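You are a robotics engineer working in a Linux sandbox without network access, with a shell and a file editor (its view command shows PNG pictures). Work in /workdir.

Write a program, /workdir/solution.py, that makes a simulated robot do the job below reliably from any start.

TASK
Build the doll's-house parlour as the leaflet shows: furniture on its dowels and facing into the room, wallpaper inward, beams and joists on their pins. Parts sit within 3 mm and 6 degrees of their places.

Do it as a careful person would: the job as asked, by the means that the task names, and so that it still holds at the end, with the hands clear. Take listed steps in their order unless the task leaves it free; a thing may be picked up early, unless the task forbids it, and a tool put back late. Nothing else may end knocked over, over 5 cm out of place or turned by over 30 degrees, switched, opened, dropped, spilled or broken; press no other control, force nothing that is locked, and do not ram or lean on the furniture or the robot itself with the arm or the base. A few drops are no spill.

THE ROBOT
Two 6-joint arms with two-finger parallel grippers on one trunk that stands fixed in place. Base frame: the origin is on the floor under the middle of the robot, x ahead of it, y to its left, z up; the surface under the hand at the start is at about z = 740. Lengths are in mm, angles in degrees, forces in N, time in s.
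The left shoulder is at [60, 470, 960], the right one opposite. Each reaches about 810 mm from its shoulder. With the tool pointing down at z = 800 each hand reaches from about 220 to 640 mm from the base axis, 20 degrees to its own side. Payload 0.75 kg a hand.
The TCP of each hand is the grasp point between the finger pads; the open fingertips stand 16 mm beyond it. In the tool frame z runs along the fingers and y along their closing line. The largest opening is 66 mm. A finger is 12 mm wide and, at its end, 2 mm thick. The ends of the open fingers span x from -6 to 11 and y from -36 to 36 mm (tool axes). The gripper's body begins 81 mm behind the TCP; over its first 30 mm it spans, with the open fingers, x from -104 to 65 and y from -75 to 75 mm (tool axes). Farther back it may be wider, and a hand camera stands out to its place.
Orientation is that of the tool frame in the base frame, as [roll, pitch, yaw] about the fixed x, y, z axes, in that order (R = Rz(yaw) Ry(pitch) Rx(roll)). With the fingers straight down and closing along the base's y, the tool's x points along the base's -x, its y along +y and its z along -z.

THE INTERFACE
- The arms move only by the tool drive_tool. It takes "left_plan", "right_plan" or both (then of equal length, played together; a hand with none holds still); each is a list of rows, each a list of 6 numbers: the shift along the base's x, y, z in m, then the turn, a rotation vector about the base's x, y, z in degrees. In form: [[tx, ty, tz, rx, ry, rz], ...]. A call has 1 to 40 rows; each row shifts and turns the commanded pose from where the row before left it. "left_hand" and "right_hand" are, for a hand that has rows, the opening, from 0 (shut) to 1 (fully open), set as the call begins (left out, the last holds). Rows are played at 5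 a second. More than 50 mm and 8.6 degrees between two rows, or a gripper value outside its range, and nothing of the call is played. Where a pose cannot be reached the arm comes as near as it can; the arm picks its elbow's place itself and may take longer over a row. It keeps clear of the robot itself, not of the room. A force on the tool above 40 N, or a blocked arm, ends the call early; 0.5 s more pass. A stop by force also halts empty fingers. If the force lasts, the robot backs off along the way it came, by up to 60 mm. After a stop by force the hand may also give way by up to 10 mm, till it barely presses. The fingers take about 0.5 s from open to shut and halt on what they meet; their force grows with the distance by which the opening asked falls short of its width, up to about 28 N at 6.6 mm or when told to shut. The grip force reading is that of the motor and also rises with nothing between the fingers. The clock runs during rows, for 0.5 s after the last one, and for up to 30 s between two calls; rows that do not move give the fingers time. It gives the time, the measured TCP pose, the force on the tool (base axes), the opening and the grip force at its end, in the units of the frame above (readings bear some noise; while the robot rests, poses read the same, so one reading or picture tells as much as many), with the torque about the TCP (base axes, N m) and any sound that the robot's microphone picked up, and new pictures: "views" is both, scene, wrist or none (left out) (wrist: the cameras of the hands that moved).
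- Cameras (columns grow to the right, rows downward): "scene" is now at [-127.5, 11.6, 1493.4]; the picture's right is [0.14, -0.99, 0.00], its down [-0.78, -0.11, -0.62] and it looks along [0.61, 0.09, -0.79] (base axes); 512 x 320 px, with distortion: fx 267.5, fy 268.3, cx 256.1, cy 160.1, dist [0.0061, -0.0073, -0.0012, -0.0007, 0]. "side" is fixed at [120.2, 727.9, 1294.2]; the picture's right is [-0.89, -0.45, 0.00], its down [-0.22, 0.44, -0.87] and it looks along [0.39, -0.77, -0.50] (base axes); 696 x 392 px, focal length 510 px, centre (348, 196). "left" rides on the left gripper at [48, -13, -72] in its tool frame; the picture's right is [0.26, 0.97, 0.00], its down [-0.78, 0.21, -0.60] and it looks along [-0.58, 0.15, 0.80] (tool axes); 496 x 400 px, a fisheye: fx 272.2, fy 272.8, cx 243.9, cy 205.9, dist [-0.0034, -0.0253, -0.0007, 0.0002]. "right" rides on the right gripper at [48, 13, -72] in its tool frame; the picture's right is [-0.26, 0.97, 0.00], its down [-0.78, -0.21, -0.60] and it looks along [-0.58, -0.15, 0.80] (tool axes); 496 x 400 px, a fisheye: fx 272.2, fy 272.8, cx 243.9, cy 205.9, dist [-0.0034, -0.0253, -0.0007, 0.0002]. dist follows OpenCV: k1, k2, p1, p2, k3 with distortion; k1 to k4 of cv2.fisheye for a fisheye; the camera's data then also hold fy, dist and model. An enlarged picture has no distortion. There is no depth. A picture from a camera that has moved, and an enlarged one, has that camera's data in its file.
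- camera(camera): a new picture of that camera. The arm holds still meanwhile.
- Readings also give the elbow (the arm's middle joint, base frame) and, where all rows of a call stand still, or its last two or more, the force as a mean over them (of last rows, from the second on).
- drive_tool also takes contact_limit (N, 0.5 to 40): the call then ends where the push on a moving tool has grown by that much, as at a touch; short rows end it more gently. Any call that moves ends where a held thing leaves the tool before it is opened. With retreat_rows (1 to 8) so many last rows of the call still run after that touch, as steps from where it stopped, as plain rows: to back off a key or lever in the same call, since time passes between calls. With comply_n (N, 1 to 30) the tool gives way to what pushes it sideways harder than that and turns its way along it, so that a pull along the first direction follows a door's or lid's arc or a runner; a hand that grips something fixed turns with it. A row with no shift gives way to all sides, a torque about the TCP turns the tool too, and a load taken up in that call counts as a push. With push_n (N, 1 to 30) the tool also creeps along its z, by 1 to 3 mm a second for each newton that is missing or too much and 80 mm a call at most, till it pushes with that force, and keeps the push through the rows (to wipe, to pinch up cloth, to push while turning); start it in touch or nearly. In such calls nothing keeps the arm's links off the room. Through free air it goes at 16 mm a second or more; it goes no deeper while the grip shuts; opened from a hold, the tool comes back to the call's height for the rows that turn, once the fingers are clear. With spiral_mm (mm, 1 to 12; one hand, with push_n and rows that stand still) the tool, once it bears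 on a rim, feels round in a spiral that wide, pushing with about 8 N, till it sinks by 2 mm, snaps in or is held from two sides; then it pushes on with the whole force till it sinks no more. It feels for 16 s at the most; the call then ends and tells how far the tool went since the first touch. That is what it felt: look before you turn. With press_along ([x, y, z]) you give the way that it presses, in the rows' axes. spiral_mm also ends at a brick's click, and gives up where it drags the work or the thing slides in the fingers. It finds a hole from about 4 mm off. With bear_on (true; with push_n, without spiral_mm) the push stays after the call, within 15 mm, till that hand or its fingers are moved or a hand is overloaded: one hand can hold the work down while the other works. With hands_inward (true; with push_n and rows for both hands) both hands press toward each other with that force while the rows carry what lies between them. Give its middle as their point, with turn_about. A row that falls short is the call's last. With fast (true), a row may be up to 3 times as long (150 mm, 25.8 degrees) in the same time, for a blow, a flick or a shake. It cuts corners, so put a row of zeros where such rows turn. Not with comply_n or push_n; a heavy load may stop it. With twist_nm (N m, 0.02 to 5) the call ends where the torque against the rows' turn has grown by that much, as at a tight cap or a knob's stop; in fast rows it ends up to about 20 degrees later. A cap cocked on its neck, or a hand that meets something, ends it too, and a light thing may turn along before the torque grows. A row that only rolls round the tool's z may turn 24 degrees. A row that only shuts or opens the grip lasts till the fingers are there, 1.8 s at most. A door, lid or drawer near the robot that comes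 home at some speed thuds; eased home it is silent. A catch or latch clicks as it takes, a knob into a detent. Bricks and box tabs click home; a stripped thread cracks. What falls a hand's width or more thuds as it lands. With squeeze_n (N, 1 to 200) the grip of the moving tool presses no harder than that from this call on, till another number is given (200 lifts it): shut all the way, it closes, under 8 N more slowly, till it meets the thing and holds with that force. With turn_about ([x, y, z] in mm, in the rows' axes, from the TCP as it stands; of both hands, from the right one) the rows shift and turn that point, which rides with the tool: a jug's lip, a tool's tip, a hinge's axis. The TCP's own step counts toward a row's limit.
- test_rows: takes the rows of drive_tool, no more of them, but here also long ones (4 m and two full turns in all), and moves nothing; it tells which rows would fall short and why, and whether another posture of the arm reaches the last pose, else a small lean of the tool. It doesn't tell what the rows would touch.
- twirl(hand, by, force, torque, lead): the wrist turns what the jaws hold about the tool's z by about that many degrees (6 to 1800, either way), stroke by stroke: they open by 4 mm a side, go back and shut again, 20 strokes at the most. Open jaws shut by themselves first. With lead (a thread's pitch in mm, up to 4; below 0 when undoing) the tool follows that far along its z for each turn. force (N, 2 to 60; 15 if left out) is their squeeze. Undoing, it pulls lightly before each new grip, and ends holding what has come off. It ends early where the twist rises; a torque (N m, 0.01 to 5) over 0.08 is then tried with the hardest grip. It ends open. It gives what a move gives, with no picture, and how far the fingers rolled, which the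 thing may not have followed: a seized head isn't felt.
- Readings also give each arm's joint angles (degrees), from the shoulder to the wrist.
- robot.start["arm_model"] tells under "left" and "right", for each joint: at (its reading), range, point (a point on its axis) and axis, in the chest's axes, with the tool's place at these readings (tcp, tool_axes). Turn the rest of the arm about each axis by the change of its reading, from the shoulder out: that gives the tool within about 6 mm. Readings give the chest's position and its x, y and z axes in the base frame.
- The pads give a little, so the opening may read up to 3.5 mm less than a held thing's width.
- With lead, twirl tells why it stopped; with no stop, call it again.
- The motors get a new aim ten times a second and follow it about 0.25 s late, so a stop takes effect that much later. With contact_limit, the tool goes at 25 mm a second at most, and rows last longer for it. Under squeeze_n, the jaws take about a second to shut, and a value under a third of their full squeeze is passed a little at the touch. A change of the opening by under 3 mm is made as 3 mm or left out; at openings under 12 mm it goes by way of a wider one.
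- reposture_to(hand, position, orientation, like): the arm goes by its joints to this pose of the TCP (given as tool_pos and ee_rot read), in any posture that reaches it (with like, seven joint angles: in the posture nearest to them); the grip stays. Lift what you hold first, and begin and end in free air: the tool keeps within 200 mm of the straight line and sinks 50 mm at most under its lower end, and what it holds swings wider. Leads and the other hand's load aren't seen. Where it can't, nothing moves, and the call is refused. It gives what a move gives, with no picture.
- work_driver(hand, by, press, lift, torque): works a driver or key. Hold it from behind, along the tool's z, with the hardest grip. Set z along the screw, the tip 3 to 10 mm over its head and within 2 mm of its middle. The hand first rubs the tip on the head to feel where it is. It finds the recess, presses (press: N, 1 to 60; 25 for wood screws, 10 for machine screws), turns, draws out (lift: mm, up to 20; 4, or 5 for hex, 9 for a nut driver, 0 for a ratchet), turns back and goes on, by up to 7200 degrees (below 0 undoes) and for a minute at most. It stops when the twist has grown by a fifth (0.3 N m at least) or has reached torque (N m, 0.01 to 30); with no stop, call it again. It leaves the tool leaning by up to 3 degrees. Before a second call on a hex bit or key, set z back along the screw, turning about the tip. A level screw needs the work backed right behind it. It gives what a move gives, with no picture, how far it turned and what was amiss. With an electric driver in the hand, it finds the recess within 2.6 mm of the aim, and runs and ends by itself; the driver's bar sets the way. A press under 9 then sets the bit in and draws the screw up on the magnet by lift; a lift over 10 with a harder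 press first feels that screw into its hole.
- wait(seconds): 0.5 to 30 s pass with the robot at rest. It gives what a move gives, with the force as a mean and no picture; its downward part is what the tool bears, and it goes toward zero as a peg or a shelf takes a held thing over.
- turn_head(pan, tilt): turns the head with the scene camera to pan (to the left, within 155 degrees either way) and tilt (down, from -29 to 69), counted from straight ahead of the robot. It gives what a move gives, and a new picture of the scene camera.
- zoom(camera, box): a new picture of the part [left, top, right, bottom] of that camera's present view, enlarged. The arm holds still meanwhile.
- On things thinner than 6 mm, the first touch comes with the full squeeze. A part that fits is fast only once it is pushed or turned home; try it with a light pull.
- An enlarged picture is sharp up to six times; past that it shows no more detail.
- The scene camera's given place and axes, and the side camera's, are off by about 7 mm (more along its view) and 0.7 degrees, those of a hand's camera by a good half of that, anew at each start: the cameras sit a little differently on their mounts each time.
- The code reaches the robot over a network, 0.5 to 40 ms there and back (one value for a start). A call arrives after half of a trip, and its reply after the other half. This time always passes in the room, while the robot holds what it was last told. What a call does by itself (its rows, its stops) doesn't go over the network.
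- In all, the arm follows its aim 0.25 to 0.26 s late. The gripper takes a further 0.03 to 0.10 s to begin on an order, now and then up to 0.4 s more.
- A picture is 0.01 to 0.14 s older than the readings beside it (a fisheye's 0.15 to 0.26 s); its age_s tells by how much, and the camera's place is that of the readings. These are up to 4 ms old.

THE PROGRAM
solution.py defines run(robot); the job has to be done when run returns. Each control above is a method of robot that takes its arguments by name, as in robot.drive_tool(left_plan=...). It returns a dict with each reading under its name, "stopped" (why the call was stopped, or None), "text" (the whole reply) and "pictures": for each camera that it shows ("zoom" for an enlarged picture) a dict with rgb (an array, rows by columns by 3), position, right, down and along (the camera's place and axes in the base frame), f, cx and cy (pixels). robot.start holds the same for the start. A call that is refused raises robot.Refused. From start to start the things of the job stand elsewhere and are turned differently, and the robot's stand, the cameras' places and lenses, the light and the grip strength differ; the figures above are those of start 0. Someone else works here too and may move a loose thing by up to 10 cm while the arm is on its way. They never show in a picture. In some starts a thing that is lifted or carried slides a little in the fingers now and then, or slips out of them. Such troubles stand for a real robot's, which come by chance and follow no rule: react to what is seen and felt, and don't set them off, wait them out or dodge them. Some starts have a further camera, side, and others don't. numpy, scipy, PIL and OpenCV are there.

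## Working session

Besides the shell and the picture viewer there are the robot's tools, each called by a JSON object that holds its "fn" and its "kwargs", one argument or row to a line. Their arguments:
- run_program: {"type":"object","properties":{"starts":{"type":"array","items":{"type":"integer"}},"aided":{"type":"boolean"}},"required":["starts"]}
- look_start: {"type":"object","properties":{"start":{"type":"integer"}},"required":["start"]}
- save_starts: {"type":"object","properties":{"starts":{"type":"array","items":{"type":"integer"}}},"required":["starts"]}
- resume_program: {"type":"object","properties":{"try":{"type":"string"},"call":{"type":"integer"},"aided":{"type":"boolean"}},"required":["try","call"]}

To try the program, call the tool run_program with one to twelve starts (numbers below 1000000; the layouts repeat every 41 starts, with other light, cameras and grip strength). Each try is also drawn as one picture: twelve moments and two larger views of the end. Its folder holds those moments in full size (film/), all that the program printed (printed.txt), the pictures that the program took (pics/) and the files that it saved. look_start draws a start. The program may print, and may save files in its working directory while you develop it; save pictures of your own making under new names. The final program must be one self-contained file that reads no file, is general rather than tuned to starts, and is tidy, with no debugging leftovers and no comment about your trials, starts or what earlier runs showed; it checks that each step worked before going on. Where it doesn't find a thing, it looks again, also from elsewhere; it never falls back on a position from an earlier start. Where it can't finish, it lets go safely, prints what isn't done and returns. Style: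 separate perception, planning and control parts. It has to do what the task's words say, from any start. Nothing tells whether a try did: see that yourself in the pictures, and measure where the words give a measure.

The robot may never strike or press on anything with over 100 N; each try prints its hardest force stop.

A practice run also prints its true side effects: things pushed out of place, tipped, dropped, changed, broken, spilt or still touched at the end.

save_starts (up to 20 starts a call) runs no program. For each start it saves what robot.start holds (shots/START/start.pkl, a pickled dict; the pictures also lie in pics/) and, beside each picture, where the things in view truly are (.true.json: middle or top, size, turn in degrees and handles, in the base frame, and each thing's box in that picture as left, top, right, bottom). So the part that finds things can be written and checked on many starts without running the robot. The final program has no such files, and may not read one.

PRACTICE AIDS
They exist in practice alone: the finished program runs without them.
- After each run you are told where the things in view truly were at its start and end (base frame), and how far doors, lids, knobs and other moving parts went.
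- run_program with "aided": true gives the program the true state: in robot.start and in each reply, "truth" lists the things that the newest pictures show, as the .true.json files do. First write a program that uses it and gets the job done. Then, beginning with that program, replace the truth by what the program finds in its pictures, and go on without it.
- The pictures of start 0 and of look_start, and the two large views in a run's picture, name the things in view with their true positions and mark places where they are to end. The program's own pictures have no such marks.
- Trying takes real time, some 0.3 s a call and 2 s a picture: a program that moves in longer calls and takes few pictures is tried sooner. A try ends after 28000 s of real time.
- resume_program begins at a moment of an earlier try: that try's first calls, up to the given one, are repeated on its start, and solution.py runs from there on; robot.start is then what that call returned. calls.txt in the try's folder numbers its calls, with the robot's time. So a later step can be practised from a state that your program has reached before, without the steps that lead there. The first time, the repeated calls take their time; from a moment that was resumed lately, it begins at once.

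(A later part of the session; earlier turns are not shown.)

{"fn": "run_program", "kwargs": {
  "starts": [42,43,44,49,52,53,55,58,61,66,68,69],
  "aided": true
}}

```text
start 42: the program ran to its end; ended at 8 s after 14 calls; force stops 0; side effects: none; picture: runs/028_start42/film.png
truly, at the start (base frame, mm): model fireplace middle [386.0, -274.0, 776.0], turned -95.0 degrees; model dresser middle [468.0, -405.0, 789.0], turned -90.0 degrees; model longcase clock middle [468.0, -482.0, 792.0], turned -90.0 degrees; round model table middle [408.0, -345.0, 766.0], turned -90.0 degrees; model armchair middle [382.0, -415.0, 772.0], turned -179.0 degrees; slotted corner post middle [415.0, 220.0, 819.0], turned -90.0 degrees; slotted corner post middle [415.0, 168.0, 819.0], turned -90.0 degrees; slotted corner post middle [415.0, 116.0, 819.0], turned -90.0 degrees; slotted corner post middle [415.0, 64.0, 819.0], turned -90.0 degrees; long wall panel middle [656.0, 142.0, 804.0], turned -90.0 degrees; window wall panel middle [587.0, 142.0, 804.0], turned -90.0 degrees; door wall panel middle [513.0, 142.0, 804.0], turned -90.0 degrees; long ceiling beam middle [662.0, -405.0, 767.0], turned -90.0 degrees; pale ceiling joist middle [566.0, -406.0, 762.0], turned -90.0 degrees; long ceiling beam middle [613.0, -429.0, 767.0], turned 91.0 degrees; pale ceiling joist middle [523.0, -405.0, 762.0], turned -90.0 degrees
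truly, at the end (base frame, mm): model fireplace middle [386.0, -274.0, 776.0], turned -95.0 degrees; model dresser middle [468.0, -405.0, 789.0], turned -90.0 degrees; model longcase clock middle [468.0, -482.0, 792.0], turned -90.0 degrees; round model table middle [408.0, -345.0, 766.0], turned -90.0 degrees; model armchair middle [382.0, -415.0, 772.0], turned -179.0 degrees; slotted corner post middle [415.0, 220.0, 819.0], turned -90.0 degrees; slotted corner post middle [415.0, 168.0, 819.0], turned -90.0 degrees; slotted corner post middle [415.0, 116.0, 819.0], turned -90.0 degrees; slotted corner post middle [415.0, 64.0, 819.0], turned -90.0 degrees; long wall panel middle [656.0, 142.0, 804.0], turned -90.0 degrees; window wall panel middle [587.0, 142.0, 804.0], turned -90.0 degrees; door wall panel middle [513.0, 142.0, 804.0], turned -90.0 degrees; long ceiling beam middle [662.0, -405.0, 767.0], turned -90.0 degrees; pale ceiling joist middle [566.0, -406.0, 762.0], turned -90.0 degrees; long ceiling beam middle [613.0, -429.0, 767.0], turned 91.0 degrees; pale ceiling joist middle [523.0, -405.0, 762.0], turned -90.0 degrees

start 43: the program ran to its end; ended at 8 s after 14 calls; force stops 0; side effects: none; picture: runs/028_start43/film.png
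truly, at the start (base frame, mm): model fireplace middle [585.0, -152.0, 776.0], turned -24.0 degrees; model dresser middle [304.0, -490.0, 749.0], turned -179.0 degrees; model longcase clock middle [368.0, -382.0, 792.0], turned -90.0 degrees; round model table middle [339.0, -206.0, 766.0], turned 51.0 degrees; model armchair middle [396.0, -453.0, 762.0], turned 161.0 degrees; slotted corner post middle [315.0, 320.0, 819.0], turned -90.0 degrees; slotted corner post middle [315.0, 268.0, 819.0], turned -90.0 degrees; slotted corner post middle [315.0, 216.0, 819.0], turned -90.0 degrees; slotted corner post middle [315.0, 164.0, 819.0], turned -90.0 degrees; long wall panel middle [556.0, 242.0, 804.0], turned -90.0 degrees; window wall panel middle [487.0, 242.0, 804.0], turned -90.0 degrees; door wall panel middle [413.0, 242.0, 804.0], turned -90.0 degrees; long ceiling beam middle [562.0, -305.0, 767.0], turned -90.0 degrees; pale ceiling joist middle [466.0, -306.0, 762.0], turned -90.0 degrees; long ceiling beam middle [514.0, -305.0, 767.0], turned -90.0 degrees; pale ceiling joist middle [423.0, -305.0, 762.0], turned -90.0 degrees
truly, at the end (base frame, mm): model fireplace middle [585.0, -152.0, 776.0], turned -24.0 degrees; model dresser middle [304.0, -490.0, 749.0], turned -179.0 degrees; model longcase clock middle [368.0, -382.0, 792.0], turned -90.0 degrees; round model table middle [339.0, -206.0, 766.0], turned 51.0 degrees; model armchair middle [396.0, -453.0, 762.0], turned 161.0 degrees; slotted corner post middle [315.0, 320.0, 819.0], turned -90.0 degrees; slotted corner post middle [315.0, 268.0, 819.0], turned -90.0 degrees; slotted corner post middle [315.0, 216.0, 819.0], turned -90.0 degrees; slotted corner post middle [315.0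, 164.0, 819.0], turned -90.0 degrees; long wall panel middle [556.0, 242.0, 804.0], turned -90.0 degrees; window wall panel middle [487.0, 242.0, 804.0], turned -90.0 degrees; door wall panel middle [413.0, 242.0, 804.0], turned -90.0 degrees; long ceiling beam middle [562.0, -305.0, 767.0], turned -90.0 degrees; pale ceiling joist middle [466.0, -306.0, 762.0], turned -90.0 degrees; long ceiling beam middle [514.0, -305.0, 767.0], turned -90.0 degrees; pale ceiling joist middle [423.0, -305.0, 762.0], turned -90.0 degrees

start 44: the program ran to its end; ended at 8 s after 14 calls; force stops 0; side effects: none; picture: runs/028_start44/film.png
truly, at the start (base frame, mm): model fireplace middle [310.0, -231.0, 776.0], turned 38.0 degrees; model dresser middle [426.0, -526.0, 789.0], turned -2.0 degrees; model longcase clock middle [368.0, -482.0, 792.0], turned -90.0 degrees; round model table middle [280.0, -145.0, 766.0], turned -117.0 degrees; model armchair middle [342.0, -546.0, 768.0], turned -108.0 degrees; slotted corner post middle [315.0, 220.0, 819.0], turned -90.0 degrees; slotted corner post middle [315.0, 168.0, 819.0], turned -90.0 degrees; slotted corner post middle [315.0, 116.0, 819.0], turned -90.0 degrees; slotted corner post middle [315.0, 64.0, 819.0], turned -90.0 degrees; long wall panel middle [556.0, 142.0, 804.0], turned -90.0 degrees; window wall panel middle [487.0, 142.0, 804.0], turned -90.0 degrees; door wall panel middle [413.0, 142.0, 804.0], turned -90.0 degrees; long ceiling beam middle [562.0, -405.0, 767.0], turned -90.0 degrees; pale ceiling joist middle [466.0, -406.0, 762.0], turned -90.0 degrees; long ceiling beam middle [514.0, -405.0, 767.0], turned -90.0 degrees; pale ceiling joist middle [423.0, -405.0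, 762.0], turned -90.0 degrees
truly, at the end (base frame, mm): model fireplace middle [310.0, -231.0, 776.0], turned 38.0 degrees; model dresser middle [426.0, -526.0, 789.0], turned -2.0 degrees; model longcase clock middle [368.0, -482.0, 792.0], turned -90.0 degrees; round model table middle [280.0, -145.0, 766.0], turned -117.0 degrees; model armchair middle [342.0, -546.0, 768.0], turned -108.0 degrees; slotted corner post middle [315.0, 220.0, 819.0], turned -90.0 degrees; slotted corner post middle [315.0, 168.0, 819.0], turned -90.0 degrees; slotted corner post middle [315.0, 116.0, 819.0], turned -90.0 degrees; slotted corner post middle [315.0, 64.0, 819.0], turned -90.0 degrees; long wall panel middle [556.0, 142.0, 804.0], turned -90.0 degrees; window wall panel middle [487.0, 142.0, 804.0], turned -90.0 degrees; door wall panel middle [413.0, 142.0, 804.0], turned -90.0 degrees; long ceiling beam middle [562.0, -405.0, 767.0], turned -90.0 degrees; pale ceiling joist middle [466.0, -406.0, 762.0], turned -90.0 degrees; long ceiling beam middle [514.0, -405.0, 767.0], turned -90.0 degrees; pale ceiling joist middle [423.0, -405.0, 762.0], turned -90.0 degrees

start 49: the program ran to its end; ended at 9 s after 14 calls; force stops 0; side effects: none; picture: runs/028_start49/film.png
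truly, at the start (base frame, mm): model fireplace middle [309.0, -52.0, 776.0], turned -136.0 degrees; model dresser middle [304.0, -440.0, 763.0], turned -88.0 degrees; model longcase clock middle [368.0, -332.0, 792.0], turned -90.0 degrees; round model table middle [283.0, -196.0, 766.0], turned 46.0 degrees; model armchair middle [369.0, -410.0, 762.0], turned 131.0 degrees; slotted corner post middle [315.0, 370.0, 819.0], turned -90.0 degrees; slotted corner post middle [315.0, 318.0, 819.0], turned -90.0 degrees; slotted corner post middle [315.0, 266.0, 819.0], turned -90.0 degrees; slotted corner post middle [315.0, 214.0, 819.0], turned -90.0 degrees; long wall panel middle [556.0, 292.0, 804.0], turned -90.0 degrees; window wall panel middle [487.0, 292.0, 804.0], turned -90.0 degrees; door wall panel middle [413.0, 292.0, 804.0], turned -90.0 degrees; long ceiling beam middle [562.0, -255.0, 767.0], turned -90.0 degrees; pale ceiling joist middle [466.0, -256.0, 762.0], turned -90.0 degrees; long ceiling beam middle [514.0, -255.0, 767.0], turned -90.0 degrees; pale ceiling joist middle [424.0, -255.0, 762.0], turned -90.0 degrees
truly, at the end (base frame, mm): model fireplace middle [309.0, -52.0, 776.0], turned -136.0 degrees; model dresser middle [304.0, -440.0, 763.0], turned -88.0 degrees; model longcase clock middle [368.0, -332.0, 792.0], turned -90.0 degrees; round model table middle [283.0, -196.0, 766.0], turned 46.0 degrees; model armchair middle [369.0, -410.0, 762.0], turned 131.0 degrees; slotted corner post middle [315.0, 370.0, 819.0], turned -90.0 degrees; slotted corner post middle [315.0, 318.0, 819.0], turned -90.0 degrees; slotted corner post middle [315.0, 266.0, 819.0], turned -90.0 degrees; slotted corner post middle [315.0, 214.0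, 819.0], turned -90.0 degrees; long wall panel middle [556.0, 292.0, 804.0], turned -90.0 degrees; window wall panel middle [487.0, 292.0, 804.0], turned -90.0 degrees; door wall panel middle [413.0, 292.0, 804.0], turned -90.0 degrees; long ceiling beam middle [562.0, -255.0, 767.0], turned -90.0 degrees; pale ceiling joist middle [466.0, -256.0, 762.0], turned -90.0 degrees; long ceiling beam middle [514.0, -255.0, 767.0], turned -90.0 degrees; pale ceiling joist middle [424.0, -255.0, 762.0], turned -90.0 degrees

start 52: the program ran to its end; ended at 8 s after 14 calls; force stops 0; side effects: none; picture: runs/028_start52/film.png
truly, at the start (base frame, mm): model fireplace middle [705.0, -249.0, 766.0], turned 95.0 degrees; model dresser middle [441.0, -492.0, 749.0], turned -165.0 degrees; model longcase clock middle [468.0, -382.0, 792.0], turned -90.0 degrees; round model table middle [355.0, -195.0, 758.0], turned 96.0 degrees; model armchair middle [522.0, -425.0, 772.0], turned 124.0 degrees; slotted corner post middle [415.0, 320.0, 819.0], turned -90.0 degrees; slotted corner post middle [415.0, 268.0, 819.0], turned -90.0 degrees; slotted corner post middle [415.0, 216.0, 819.0], turned -90.0 degrees; slotted corner post middle [415.0, 164.0, 819.0], turned -90.0 degrees; long wall panel middle [656.0, 242.0, 804.0], turned -90.0 degrees; window wall panel middle [587.0, 242.0, 804.0], turned -90.0 degrees; door wall panel middle [513.0, 242.0, 804.0], turned -90.0 degrees; long ceiling beam middle [662.0, -305.0, 767.0], turned -90.0 degrees; pale ceiling joist middle [566.0, -306.0, 762.0], turned -90.0 degrees; long ceiling beam middle [614.0, -305.0, 767.0], turned -90.0 degrees; pale ceiling joist middle [524.0, -305.0, 762.0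], turned -90.0 degrees
truly, at the end (base frame, mm): model fireplace middle [705.0, -249.0, 766.0], turned 95.0 degrees; model dresser middle [441.0, -492.0, 749.0], turned -165.0 degrees; model longcase clock middle [468.0, -382.0, 792.0], turned -90.0 degrees; round model table middle [355.0, -195.0, 758.0], turned 96.0 degrees; model armchair middle [522.0, -425.0, 772.0], turned 124.0 degrees; slotted corner post middle [415.0, 320.0, 819.0], turned -90.0 degrees; slotted corner post middle [415.0, 268.0, 819.0], turned -90.0 degrees; slotted corner post middle [415.0, 216.0, 819.0], turned -90.0 degrees; slotted corner post middle [415.0, 164.0, 819.0], turned -90.0 degrees; long wall panel middle [656.0, 242.0, 804.0], turned -90.0 degrees; window wall panel middle [587.0, 242.0, 804.0], turned -90.0 degrees; door wall panel middle [513.0, 242.0, 804.0], turned -90.0 degrees; long ceiling beam middle [662.0, -305.0, 767.0], turned -90.0 degrees; pale ceiling joist middle [566.0, -306.0, 762.0], turned -90.0 degrees; long ceiling beam middle [614.0, -305.0, 767.0], turned -90.0 degrees; pale ceiling joist middle [524.0, -305.0, 762.0], turned -90.0 degrees

start 53: the program ran to its end; ended at 8 s after 14 calls; force stops 0; side effects: none; picture: runs/028_start53/film.png
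truly, at the start (base frame, mm): model fireplace middle [434.0, -155.0, 776.0], turned 19.0 degrees; model dresser middle [479.0, -277.0, 789.0], turned 21.0 degrees; model longcase clock middle [468.0, -332.0, 792.0], turned -90.0 degrees; round model table middle [405.0, -94.0, 766.0], turned -110.0 degrees; model armchair middle [385.0, -401.0, 767.0], turned -72.0 degrees; slotted corner post middle [415.0, 370.0, 819.0], turned -90.0 degrees; slotted corner post middle [415.0, 318.0, 819.0], turned -90.0 degrees; slotted corner post middle [415.0, 266.0, 819.0], turned -90.0 degrees; slotted corner post middle [415.0, 214.0, 819.0], turned -90.0 degrees; long wall panel middle [656.0, 292.0, 804.0], turned -90.0 degrees; window wall panel middle [587.0, 292.0, 804.0], turned -90.0 degrees; door wall panel middle [513.0, 292.0, 804.0], turned -90.0 degrees; long ceiling beam middle [662.0, -255.0, 767.0], turned -90.0 degrees; pale ceiling joist middle [566.0, -256.0, 762.0], turned -90.0 degrees; long ceiling beam middle [614.0, -255.0, 767.0], turned -90.0 degrees; pale ceiling joist middle [523.0, -255.0, 762.0], turned -90.0 degrees
truly, at the end (base frame, mm): model fireplace middle [434.0, -155.0, 776.0], turned 19.0 degrees; model dresser middle [479.0, -277.0, 789.0], turned 21.0 degrees; model longcase clock middle [468.0, -332.0, 792.0], turned -90.0 degrees; round model table middle [405.0, -94.0, 766.0], turned -110.0 degrees; model armchair middle [385.0, -401.0, 767.0], turned -72.0 degrees; slotted corner post middle [415.0, 370.0, 819.0], turned -90.0 degrees; slotted corner post middle [415.0, 318.0, 819.0], turned -90.0 degrees; slotted corner post middle [415.0, 266.0, 819.0], turned -90.0 degrees; slotted corner post middle [415.0, 214.0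, 819.0], turned -90.0 degrees; long wall panel middle [656.0, 292.0, 804.0], turned -90.0 degrees; window wall panel middle [587.0, 292.0, 804.0], turned -90.0 degrees; door wall panel middle [513.0, 292.0, 804.0], turned -90.0 degrees; long ceiling beam middle [662.0, -255.0, 767.0], turned -90.0 degrees; pale ceiling joist middle [566.0, -256.0, 762.0], turned -90.0 degrees; long ceiling beam middle [614.0, -255.0, 767.0], turned -90.0 degrees; pale ceiling joist middle [523.0, -255.0, 762.0], turned -90.0 degrees

start 55: the program ran to its end; ended at 8 s after 14 calls; force stops 0; side effects: none; picture: runs/028_start55/film.png
truly, at the start (base frame, mm): model fireplace middle [376.0, -150.0, 776.0], turned 25.0 degrees; model dresser middle [415.0, -257.0, 789.0], turned 38.0 degrees; model longcase clock middle [468.0, -332.0, 792.0], turned -90.0 degrees; round model table middle [401.0, -51.0, 766.0], turned -78.0 degrees; model armchair middle [440.0, -422.0, 757.0], turned -93.0 degrees; slotted corner post middle [415.0, 370.0, 819.0], turned -90.0 degrees; slotted corner post middle [415.0, 318.0, 819.0], turned -90.0 degrees; slotted corner post middle [415.0, 266.0, 819.0], turned -90.0 degrees; slotted corner post middle [415.0, 214.0, 819.0], turned -90.0 degrees; long wall panel middle [656.0, 292.0, 804.0], turned -90.0 degrees; window wall panel middle [587.0, 292.0, 804.0], turned -90.0 degrees; door wall panel middle [513.0, 292.0, 804.0], turned -90.0 degrees; long ceiling beam middle [662.0, -255.0, 767.0], turned -90.0 degrees; pale ceiling joist middle [566.0, -256.0, 762.0], turned -90.0 degrees; long ceiling beam middle [612.0, -324.0, 766.0], turned -88.0 degrees; pale ceiling joist middle [523.0, -255.0, 762.0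], turned -90.0 degrees
truly, at the end (base frame, mm): model fireplace middle [376.0, -150.0, 776.0], turned 25.0 degrees; model dresser middle [415.0, -257.0, 789.0], turned 38.0 degrees; model longcase clock middle [468.0, -332.0, 792.0], turned -90.0 degrees; round model table middle [401.0, -51.0, 766.0], turned -78.0 degrees; model armchair middle [440.0, -422.0, 757.0], turned -93.0 degrees; slotted corner post middle [415.0, 370.0, 819.0], turned -90.0 degrees; slotted corner post middle [415.0, 318.0, 819.0], turned -90.0 degrees; slotted corner post middle [415.0, 266.0, 819.0], turned -90.0 degrees; slotted corner post middle [415.0, 214.0, 819.0], turned -90.0 degrees; long wall panel middle [656.0, 292.0, 804.0], turned -90.0 degrees; window wall panel middle [587.0, 292.0, 804.0], turned -90.0 degrees; door wall panel middle [513.0, 292.0, 804.0], turned -90.0 degrees; long ceiling beam middle [662.0, -255.0, 767.0], turned -90.0 degrees; pale ceiling joist middle [566.0, -256.0, 762.0], turned -90.0 degrees; long ceiling beam middle [612.0, -324.0, 766.0], turned -88.0 degrees; pale ceiling joist middle [523.0, -255.0, 762.0], turned -90.0 degrees

start 58: the program ran to its end; ended at 8 s after 14 calls; force stops 0; side effects: none; picture: runs/028_start58/film.png
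truly, at the start (base frame, mm): model fireplace middle [400.0, -151.0, 776.0], turned -61.0 degrees; model dresser middle [502.0, -582.0, 749.0], turned -21.0 degrees; model longcase clock middle [468.0, -482.0, 792.0], turned -90.0 degrees; round model table middle [419.0, -322.0, 766.0], turned -23.0 degrees; model armchair middle [441.0, -566.0, 762.0], turned 62.0 degrees; slotted corner post middle [415.0, 220.0, 819.0], turned -90.0 degrees; slotted corner post middle [415.0, 168.0, 819.0], turned -90.0 degrees; slotted corner post middle [415.0, 116.0, 819.0], turned -90.0 degrees; slotted corner post middle [415.0, 64.0, 819.0], turned -90.0 degrees; long wall panel middle [656.0, 142.0, 804.0], turned -90.0 degrees; window wall panel middle [587.0, 142.0, 804.0], turned -90.0 degrees; door wall panel middle [513.0, 142.0, 804.0], turned -90.0 degrees; long ceiling beam middle [662.0, -405.0, 767.0], turned -90.0 degrees; pale ceiling joist middle [566.0, -406.0, 762.0], turned -90.0 degrees; long ceiling beam middle [614.0, -405.0, 767.0], turned -90.0 degrees; pale ceiling joist middle [523.0, -405.0, 762.0], turned -90.0 degrees
truly, at the end (base frame, mm): model fireplace middle [400.0, -151.0, 776.0], turned -61.0 degrees; model dresser middle [502.0, -582.0, 749.0], turned -21.0 degrees; model longcase clock middle [468.0, -482.0, 792.0], turned -90.0 degrees; round model table middle [419.0, -322.0, 766.0], turned -23.0 degrees; model armchair middle [441.0, -566.0, 762.0], turned 62.0 degrees; slotted corner post middle [415.0, 220.0, 819.0], turned -90.0 degrees; slotted corner post middle [415.0, 168.0, 819.0], turned -90.0 degrees; slotted corner post middle [415.0, 116.0, 819.0], turned -90.0 degrees; slotted corner post middle [415.0, 64.0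, 819.0], turned -90.0 degrees; long wall panel middle [656.0, 142.0, 804.0], turned -90.0 degrees; window wall panel middle [587.0, 142.0, 804.0], turned -90.0 degrees; door wall panel middle [513.0, 142.0, 804.0], turned -90.0 degrees; long ceiling beam middle [662.0, -405.0, 767.0], turned -90.0 degrees; pale ceiling joist middle [566.0, -406.0, 762.0], turned -90.0 degrees; long ceiling beam middle [614.0, -405.0, 767.0], turned -90.0 degrees; pale ceiling joist middle [523.0, -405.0, 762.0], turned -90.0 degrees

start 61: the program ran to its end; ended at 8 s after 14 calls; force stops 0; side effects: none; picture: runs/028_start61/film.png
truly, at the start (base frame, mm): model fireplace middle [345.0, -1.0, 776.0], turned 170.0 degrees; model dresser middle [423.0, -214.0, 789.0], turned -144.0 degrees; model longcase clock middle [418.0, -332.0, 792.0], turned -90.0 degrees; round model table middle [355.0, -165.0, 766.0], turned 170.0 degrees; model armchair middle [364.0, -405.0, 766.0], turned 16.0 degrees; slotted corner post middle [365.0, 370.0, 819.0], turned -90.0 degrees; slotted corner post middle [365.0, 318.0, 819.0], turned -90.0 degrees; slotted corner post middle [365.0, 266.0, 819.0], turned -90.0 degrees; slotted corner post middle [365.0, 214.0, 819.0], turned -90.0 degrees; long wall panel middle [606.0, 292.0, 804.0], turned -90.0 degrees; window wall panel middle [537.0, 292.0, 804.0], turned -90.0 degrees; door wall panel middle [463.0, 292.0, 804.0], turned -90.0 degrees; long ceiling beam middle [612.0, -255.0, 767.0], turned -90.0 degrees; pale ceiling joist middle [516.0, -256.0, 762.0], turned -90.0 degrees; long ceiling beam middle [564.0, -255.0, 767.0], turned -90.0 degrees; pale ceiling joist middle [473.0, -255.0, 762.0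], turned -90.0 degrees
truly, at the end (base frame, mm): model fireplace middle [345.0, -1.0, 776.0], turned 170.0 degrees; model dresser middle [423.0, -214.0, 789.0], turned -144.0 degrees; model longcase clock middle [418.0, -332.0, 792.0], turned -90.0 degrees; round model table middle [355.0, -165.0, 766.0], turned 170.0 degrees; model armchair middle [364.0, -405.0, 766.0], turned 16.0 degrees; slotted corner post middle [365.0, 370.0, 819.0], turned -90.0 degrees; slotted corner post middle [365.0, 318.0, 819.0], turned -90.0 degrees; slotted corner post middle [365.0, 266.0, 819.0], turned -90.0 degrees; slotted corner post middle [365.0, 214.0, 819.0], turned -90.0 degrees; long wall panel middle [606.0, 292.0, 804.0], turned -90.0 degrees; window wall panel middle [537.0, 292.0, 804.0], turned -90.0 degrees; door wall panel middle [463.0, 292.0, 804.0], turned -90.0 degrees; long ceiling beam middle [612.0, -255.0, 767.0], turned -90.0 degrees; pale ceiling joist middle [516.0, -256.0, 762.0], turned -90.0 degrees; long ceiling beam middle [564.0, -255.0, 767.0], turned -90.0 degrees; pale ceiling joist middle [473.0, -255.0, 762.0], turned -90.0 degrees

start 66: the program ran to its end; ended at 8 s after 14 calls; force stops 0; side effects: none; picture: runs/028_start66/film.png
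truly, at the start (base frame, mm): model fireplace middle [417.0, -100.0, 776.0], turned -110.0 degrees; model dresser middle [382.0, -537.0, 749.0], turned 174.0 degrees; model longcase clock middle [468.0, -432.0, 792.0], turned -90.0 degrees; round model table middle [435.0, -266.0, 766.0], turned 34.0 degrees; model armchair middle [501.0, -495.0, 768.0], turned 52.0 degrees; slotted corner post middle [415.0, 270.0, 819.0], turned -90.0 degrees; slotted corner post middle [415.0, 218.0, 819.0], turned -90.0 degrees; slotted corner post middle [415.0, 166.0, 819.0], turned -90.0 degrees; slotted corner post middle [415.0, 114.0, 819.0], turned -90.0 degrees; long wall panel middle [656.0, 192.0, 804.0], turned -90.0 degrees; window wall panel middle [587.0, 192.0, 804.0], turned -90.0 degrees; door wall panel middle [513.0, 192.0, 804.0], turned -90.0 degrees; long ceiling beam middle [662.0, -355.0, 767.0], turned -90.0 degrees; pale ceiling joist middle [566.0, -356.0, 762.0], turned -90.0 degrees; long ceiling beam middle [614.0, -355.0, 767.0], turned -90.0 degrees; pale ceiling joist middle [524.0, -355.0, 762.0], turned -90.0 degrees
truly, at the end (base frame, mm): model fireplace middle [417.0, -100.0, 776.0], turned -110.0 degrees; model dresser middle [382.0, -537.0, 749.0], turned 174.0 degrees; model longcase clock middle [468.0, -432.0, 792.0], turned -90.0 degrees; round model table middle [435.0, -266.0, 766.0], turned 34.0 degrees; model armchair middle [501.0, -495.0, 768.0], turned 52.0 degrees; slotted corner post middle [415.0, 270.0, 819.0], turned -90.0 degrees; slotted corner post middle [415.0, 218.0, 819.0], turned -90.0 degrees; slotted corner post middle [415.0, 166.0, 819.0], turned -90.0 degrees; slotted corner post middle [415.0, 114.0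, 819.0], turned -90.0 degrees; long wall panel middle [656.0, 192.0, 804.0], turned -90.0 degrees; window wall panel middle [587.0, 192.0, 804.0], turned -90.0 degrees; door wall panel middle [513.0, 192.0, 804.0], turned -90.0 degrees; long ceiling beam middle [662.0, -355.0, 767.0], turned -90.0 degrees; pale ceiling joist middle [566.0, -356.0, 762.0], turned -90.0 degrees; long ceiling beam middle [614.0, -355.0, 767.0], turned -90.0 degrees; pale ceiling joist middle [524.0, -355.0, 762.0], turned -90.0 degrees

start 68: the program ran to its end; ended at 9 s after 14 calls; force stops 0; side effects: none; picture: runs/028_start68/film.png
truly, at the start (base frame, mm): model fireplace middle [331.0, -14.0, 776.0], turned 10.0 degrees; model dresser middle [406.0, -379.0, 789.0], turned 28.0 degrees; model longcase clock middle [418.0, -332.0, 792.0], turned -90.0 degrees; round model table middle [347.0, -85.0, 766.0], turned 156.0 degrees; model armchair middle [337.0, -404.0, 767.0], turned 52.0 degrees; slotted corner post middle [365.0, 370.0, 819.0], turned -90.0 degrees; slotted corner post middle [365.0, 318.0, 819.0], turned -90.0 degrees; slotted corner post middle [365.0, 266.0, 819.0], turned -90.0 degrees; slotted corner post middle [365.0, 214.0, 819.0], turned -90.0 degrees; long wall panel middle [606.0, 292.0, 804.0], turned -90.0 degrees; window wall panel middle [537.0, 292.0, 804.0], turned -90.0 degrees; door wall panel middle [463.0, 292.0, 804.0], turned -90.0 degrees; long ceiling beam middle [612.0, -255.0, 767.0], turned -90.0 degrees; pale ceiling joist middle [516.0, -256.0, 762.0], turned -90.0 degrees; long ceiling beam middle [564.0, -255.0, 767.0], turned -90.0 degrees; pale ceiling joist middle [474.0, -255.0, 762.0],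 turned -90.0 degrees
truly, at the end (base frame, mm): model fireplace middle [331.0, -14.0, 776.0], turned 10.0 degrees; model dresser middle [406.0, -379.0, 789.0], turned 28.0 degrees; model longcase clock middle [418.0, -332.0, 792.0], turned -90.0 degrees; round model table middle [347.0, -85.0, 766.0], turned 156.0 degrees; model armchair middle [337.0, -404.0, 767.0], turned 52.0 degrees; slotted corner post middle [365.0, 370.0, 819.0], turned -90.0 degrees; slotted corner post middle [365.0, 318.0, 819.0], turned -90.0 degrees; slotted corner post middle [365.0, 266.0, 819.0], turned -90.0 degrees; slotted corner post middle [365.0, 214.0, 819.0], turned -90.0 degrees; long wall panel middle [606.0, 292.0, 804.0], turned -90.0 degrees; window wall panel middle [537.0, 292.0, 804.0], turned -90.0 degrees; door wall panel middle [463.0, 292.0, 804.0], turned -90.0 degrees; long ceiling beam middle [612.0, -255.0, 767.0], turned -90.0 degrees; pale ceiling joist middle [516.0, -256.0, 762.0], turned -90.0 degrees; long ceiling beam middle [564.0, -255.0, 767.0], turned -90.0 degrees; pale ceiling joist middle [474.0, -255.0, 762.0], turned -90.0 degrees

start 69: the program ran to its end; ended at 8 s after 14 calls; force stops 0; side effects: none; picture: runs/028_start69/film.png
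truly, at the start (base frame, mm): model fireplace middle [330.0, -169.0, 776.0], turned 173.0 degrees; model dresser middle [480.0, -475.0, 789.0], turned 151.0 degrees; model longcase clock middle [418.0, -432.0, 792.0], turned -90.0 degrees; round model table middle [362.0, -257.0, 766.0], turned 71.0 degrees; model armchair middle [361.0, -505.0, 762.0], turned -77.0 degrees; slotted corner post middle [365.0, 270.0, 819.0], turned -90.0 degrees; slotted corner post middle [365.0, 218.0, 819.0], turned -90.0 degrees; slotted corner post middle [365.0, 166.0, 819.0], turned -90.0 degrees; slotted corner post middle [365.0, 114.0, 819.0], turned -90.0 degrees; long wall panel middle [606.0, 192.0, 804.0], turned -90.0 degrees; window wall panel middle [537.0, 192.0, 804.0], turned -90.0 degrees; door wall panel middle [463.0, 192.0, 804.0], turned -90.0 degrees; long ceiling beam middle [612.0, -355.0, 767.0], turned -90.0 degrees; pale ceiling joist middle [516.0, -356.0, 762.0], turned -90.0 degrees; long ceiling beam middle [567.0, -322.0, 767.0], turned -93.0 degrees; pale ceiling joist middle [473.0, -355.0, 762.0], turned -90.0 degrees
truly, at the end (base frame, mm): model fireplace middle [330.0, -169.0, 776.0], turned 173.0 degrees; model dresser middle [480.0, -475.0, 789.0], turned 151.0 degrees; model longcase clock middle [418.0, -432.0, 792.0], turned -90.0 degrees; round model table middle [362.0, -257.0, 766.0], turned 71.0 degrees; model armchair middle [361.0, -505.0, 762.0], turned -77.0 degrees; slotted corner post middle [365.0, 270.0, 819.0], turned -90.0 degrees; slotted corner post middle [365.0, 218.0, 819.0], turned -90.0 degrees; slotted corner post middle [365.0, 166.0, 819.0], turned -90.0 degrees; slotted corner post middle [365.0, 114.0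, 819.0], turned -90.0 degrees; long wall panel middle [606.0, 192.0, 804.0], turned -90.0 degrees; window wall panel middle [537.0, 192.0, 804.0], turned -90.0 degrees; door wall panel middle [463.0, 192.0, 804.0], turned -90.0 degrees; long ceiling beam middle [612.0, -355.0, 767.0], turned -90.0 degrees; pale ceiling joist middle [516.0, -356.0, 762.0], turned -90.0 degrees; long ceiling beam middle [567.0, -322.0, 767.0], turned -93.0 degrees; pale ceiling joist middle [473.0, -355.0, 762.0], turned -90.0 degrees
```

```bash
cd /workdir; ls; ls src dev runs | head -150; wc -l src/*.py; df -h . | tail -1
```

```text
build.sh
dev
pics
runs
shots
solution.py
src
start0
v
dev:
P.json
a1.py
a2.py
a3.py
a4.py
a5.py
a6.py
b1.py
b2.py
b3.py
b4.py
b5.py
b6.py
b7.py
b8.npy
b8.py
ba.pkl
ba.py
base.py
bench.py
bench_a.pkl
bench_base.pkl
body.pkl
bv.py
c1.py
c2.py
d1.py
e2.py
e3.py
e4.py
e5.py
e6.py
e7.py
e8.py
ed.py
f1.py
f2.py
f3.py
f4.py
g1.py
g2.py
gt.pkl
gt.py
hyp_k0.pkl
hyp_k12.pkl
hyp_k4.pkl
lf.py
lf2.py
lg.sh
lib.py
m1.py
m2.pkl
m2.py
m3.py
m4.py
m5.pkl
m5.py
m6.pkl
m6.py
m7.py
m8.py
mont.py
overlays
p1.py
plot.py
pm.py
r1.py
rec.py
recidx.pkl
res.sh
resume.txt
rl.py
s0.py
s1.py
s2.py
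s3.py
s4.py
s5.py
s6.py
s7.py
s8.py
spy.py
src_v1
state.py
sv.py
t.py
t2.py
t3.py
truth.py
util.py
worlds
x1.py
x2.py
x3.py
x4.py
x5.py
x6.py

runs:
002_start1
004_start0
005_start0
006_start0
007_start0
008_start0
009_start0
010_start0
011_start0
011_start3
011_start4
012_start0
012_start4
013_start0
013_start4
014_start4
015_start4
016_start0
017_start24
018_start24
019_start24
020_start24
023_start0
023_start24
026_start0
026_start14
026_start2
026_start3
026_start7
026_start9
027_start42
027_start49
027_start52
027_start55
027_start58
027_start66
028_start42
028_start43
028_start44
028_start49
028_start52
028_start53
028_start55
028_start58
028_start61
028_start66
028_start68
028_start69

src:
   186 src/00_head.py
   176 src/10_models.py
   101 src/15_arm.py
   346 src/20_vision.py
    79 src/22_reckon.py
    58 src/23_world.py
    34 src/24_kit.py
   188 src/25_search.py
   106 src/26_eyes.py
   121 src/27_finder.py
   135 src/30_paths.py
   154 src/31_grasps.py
   355 src/33_plans.py
   132 src/40_hand.py
    90 src/42_moves.py
   217 src/44_job.py
   161 src/46_build.py
  2639 total
/dev/vda        252G  7.6G   74G  10% /
```

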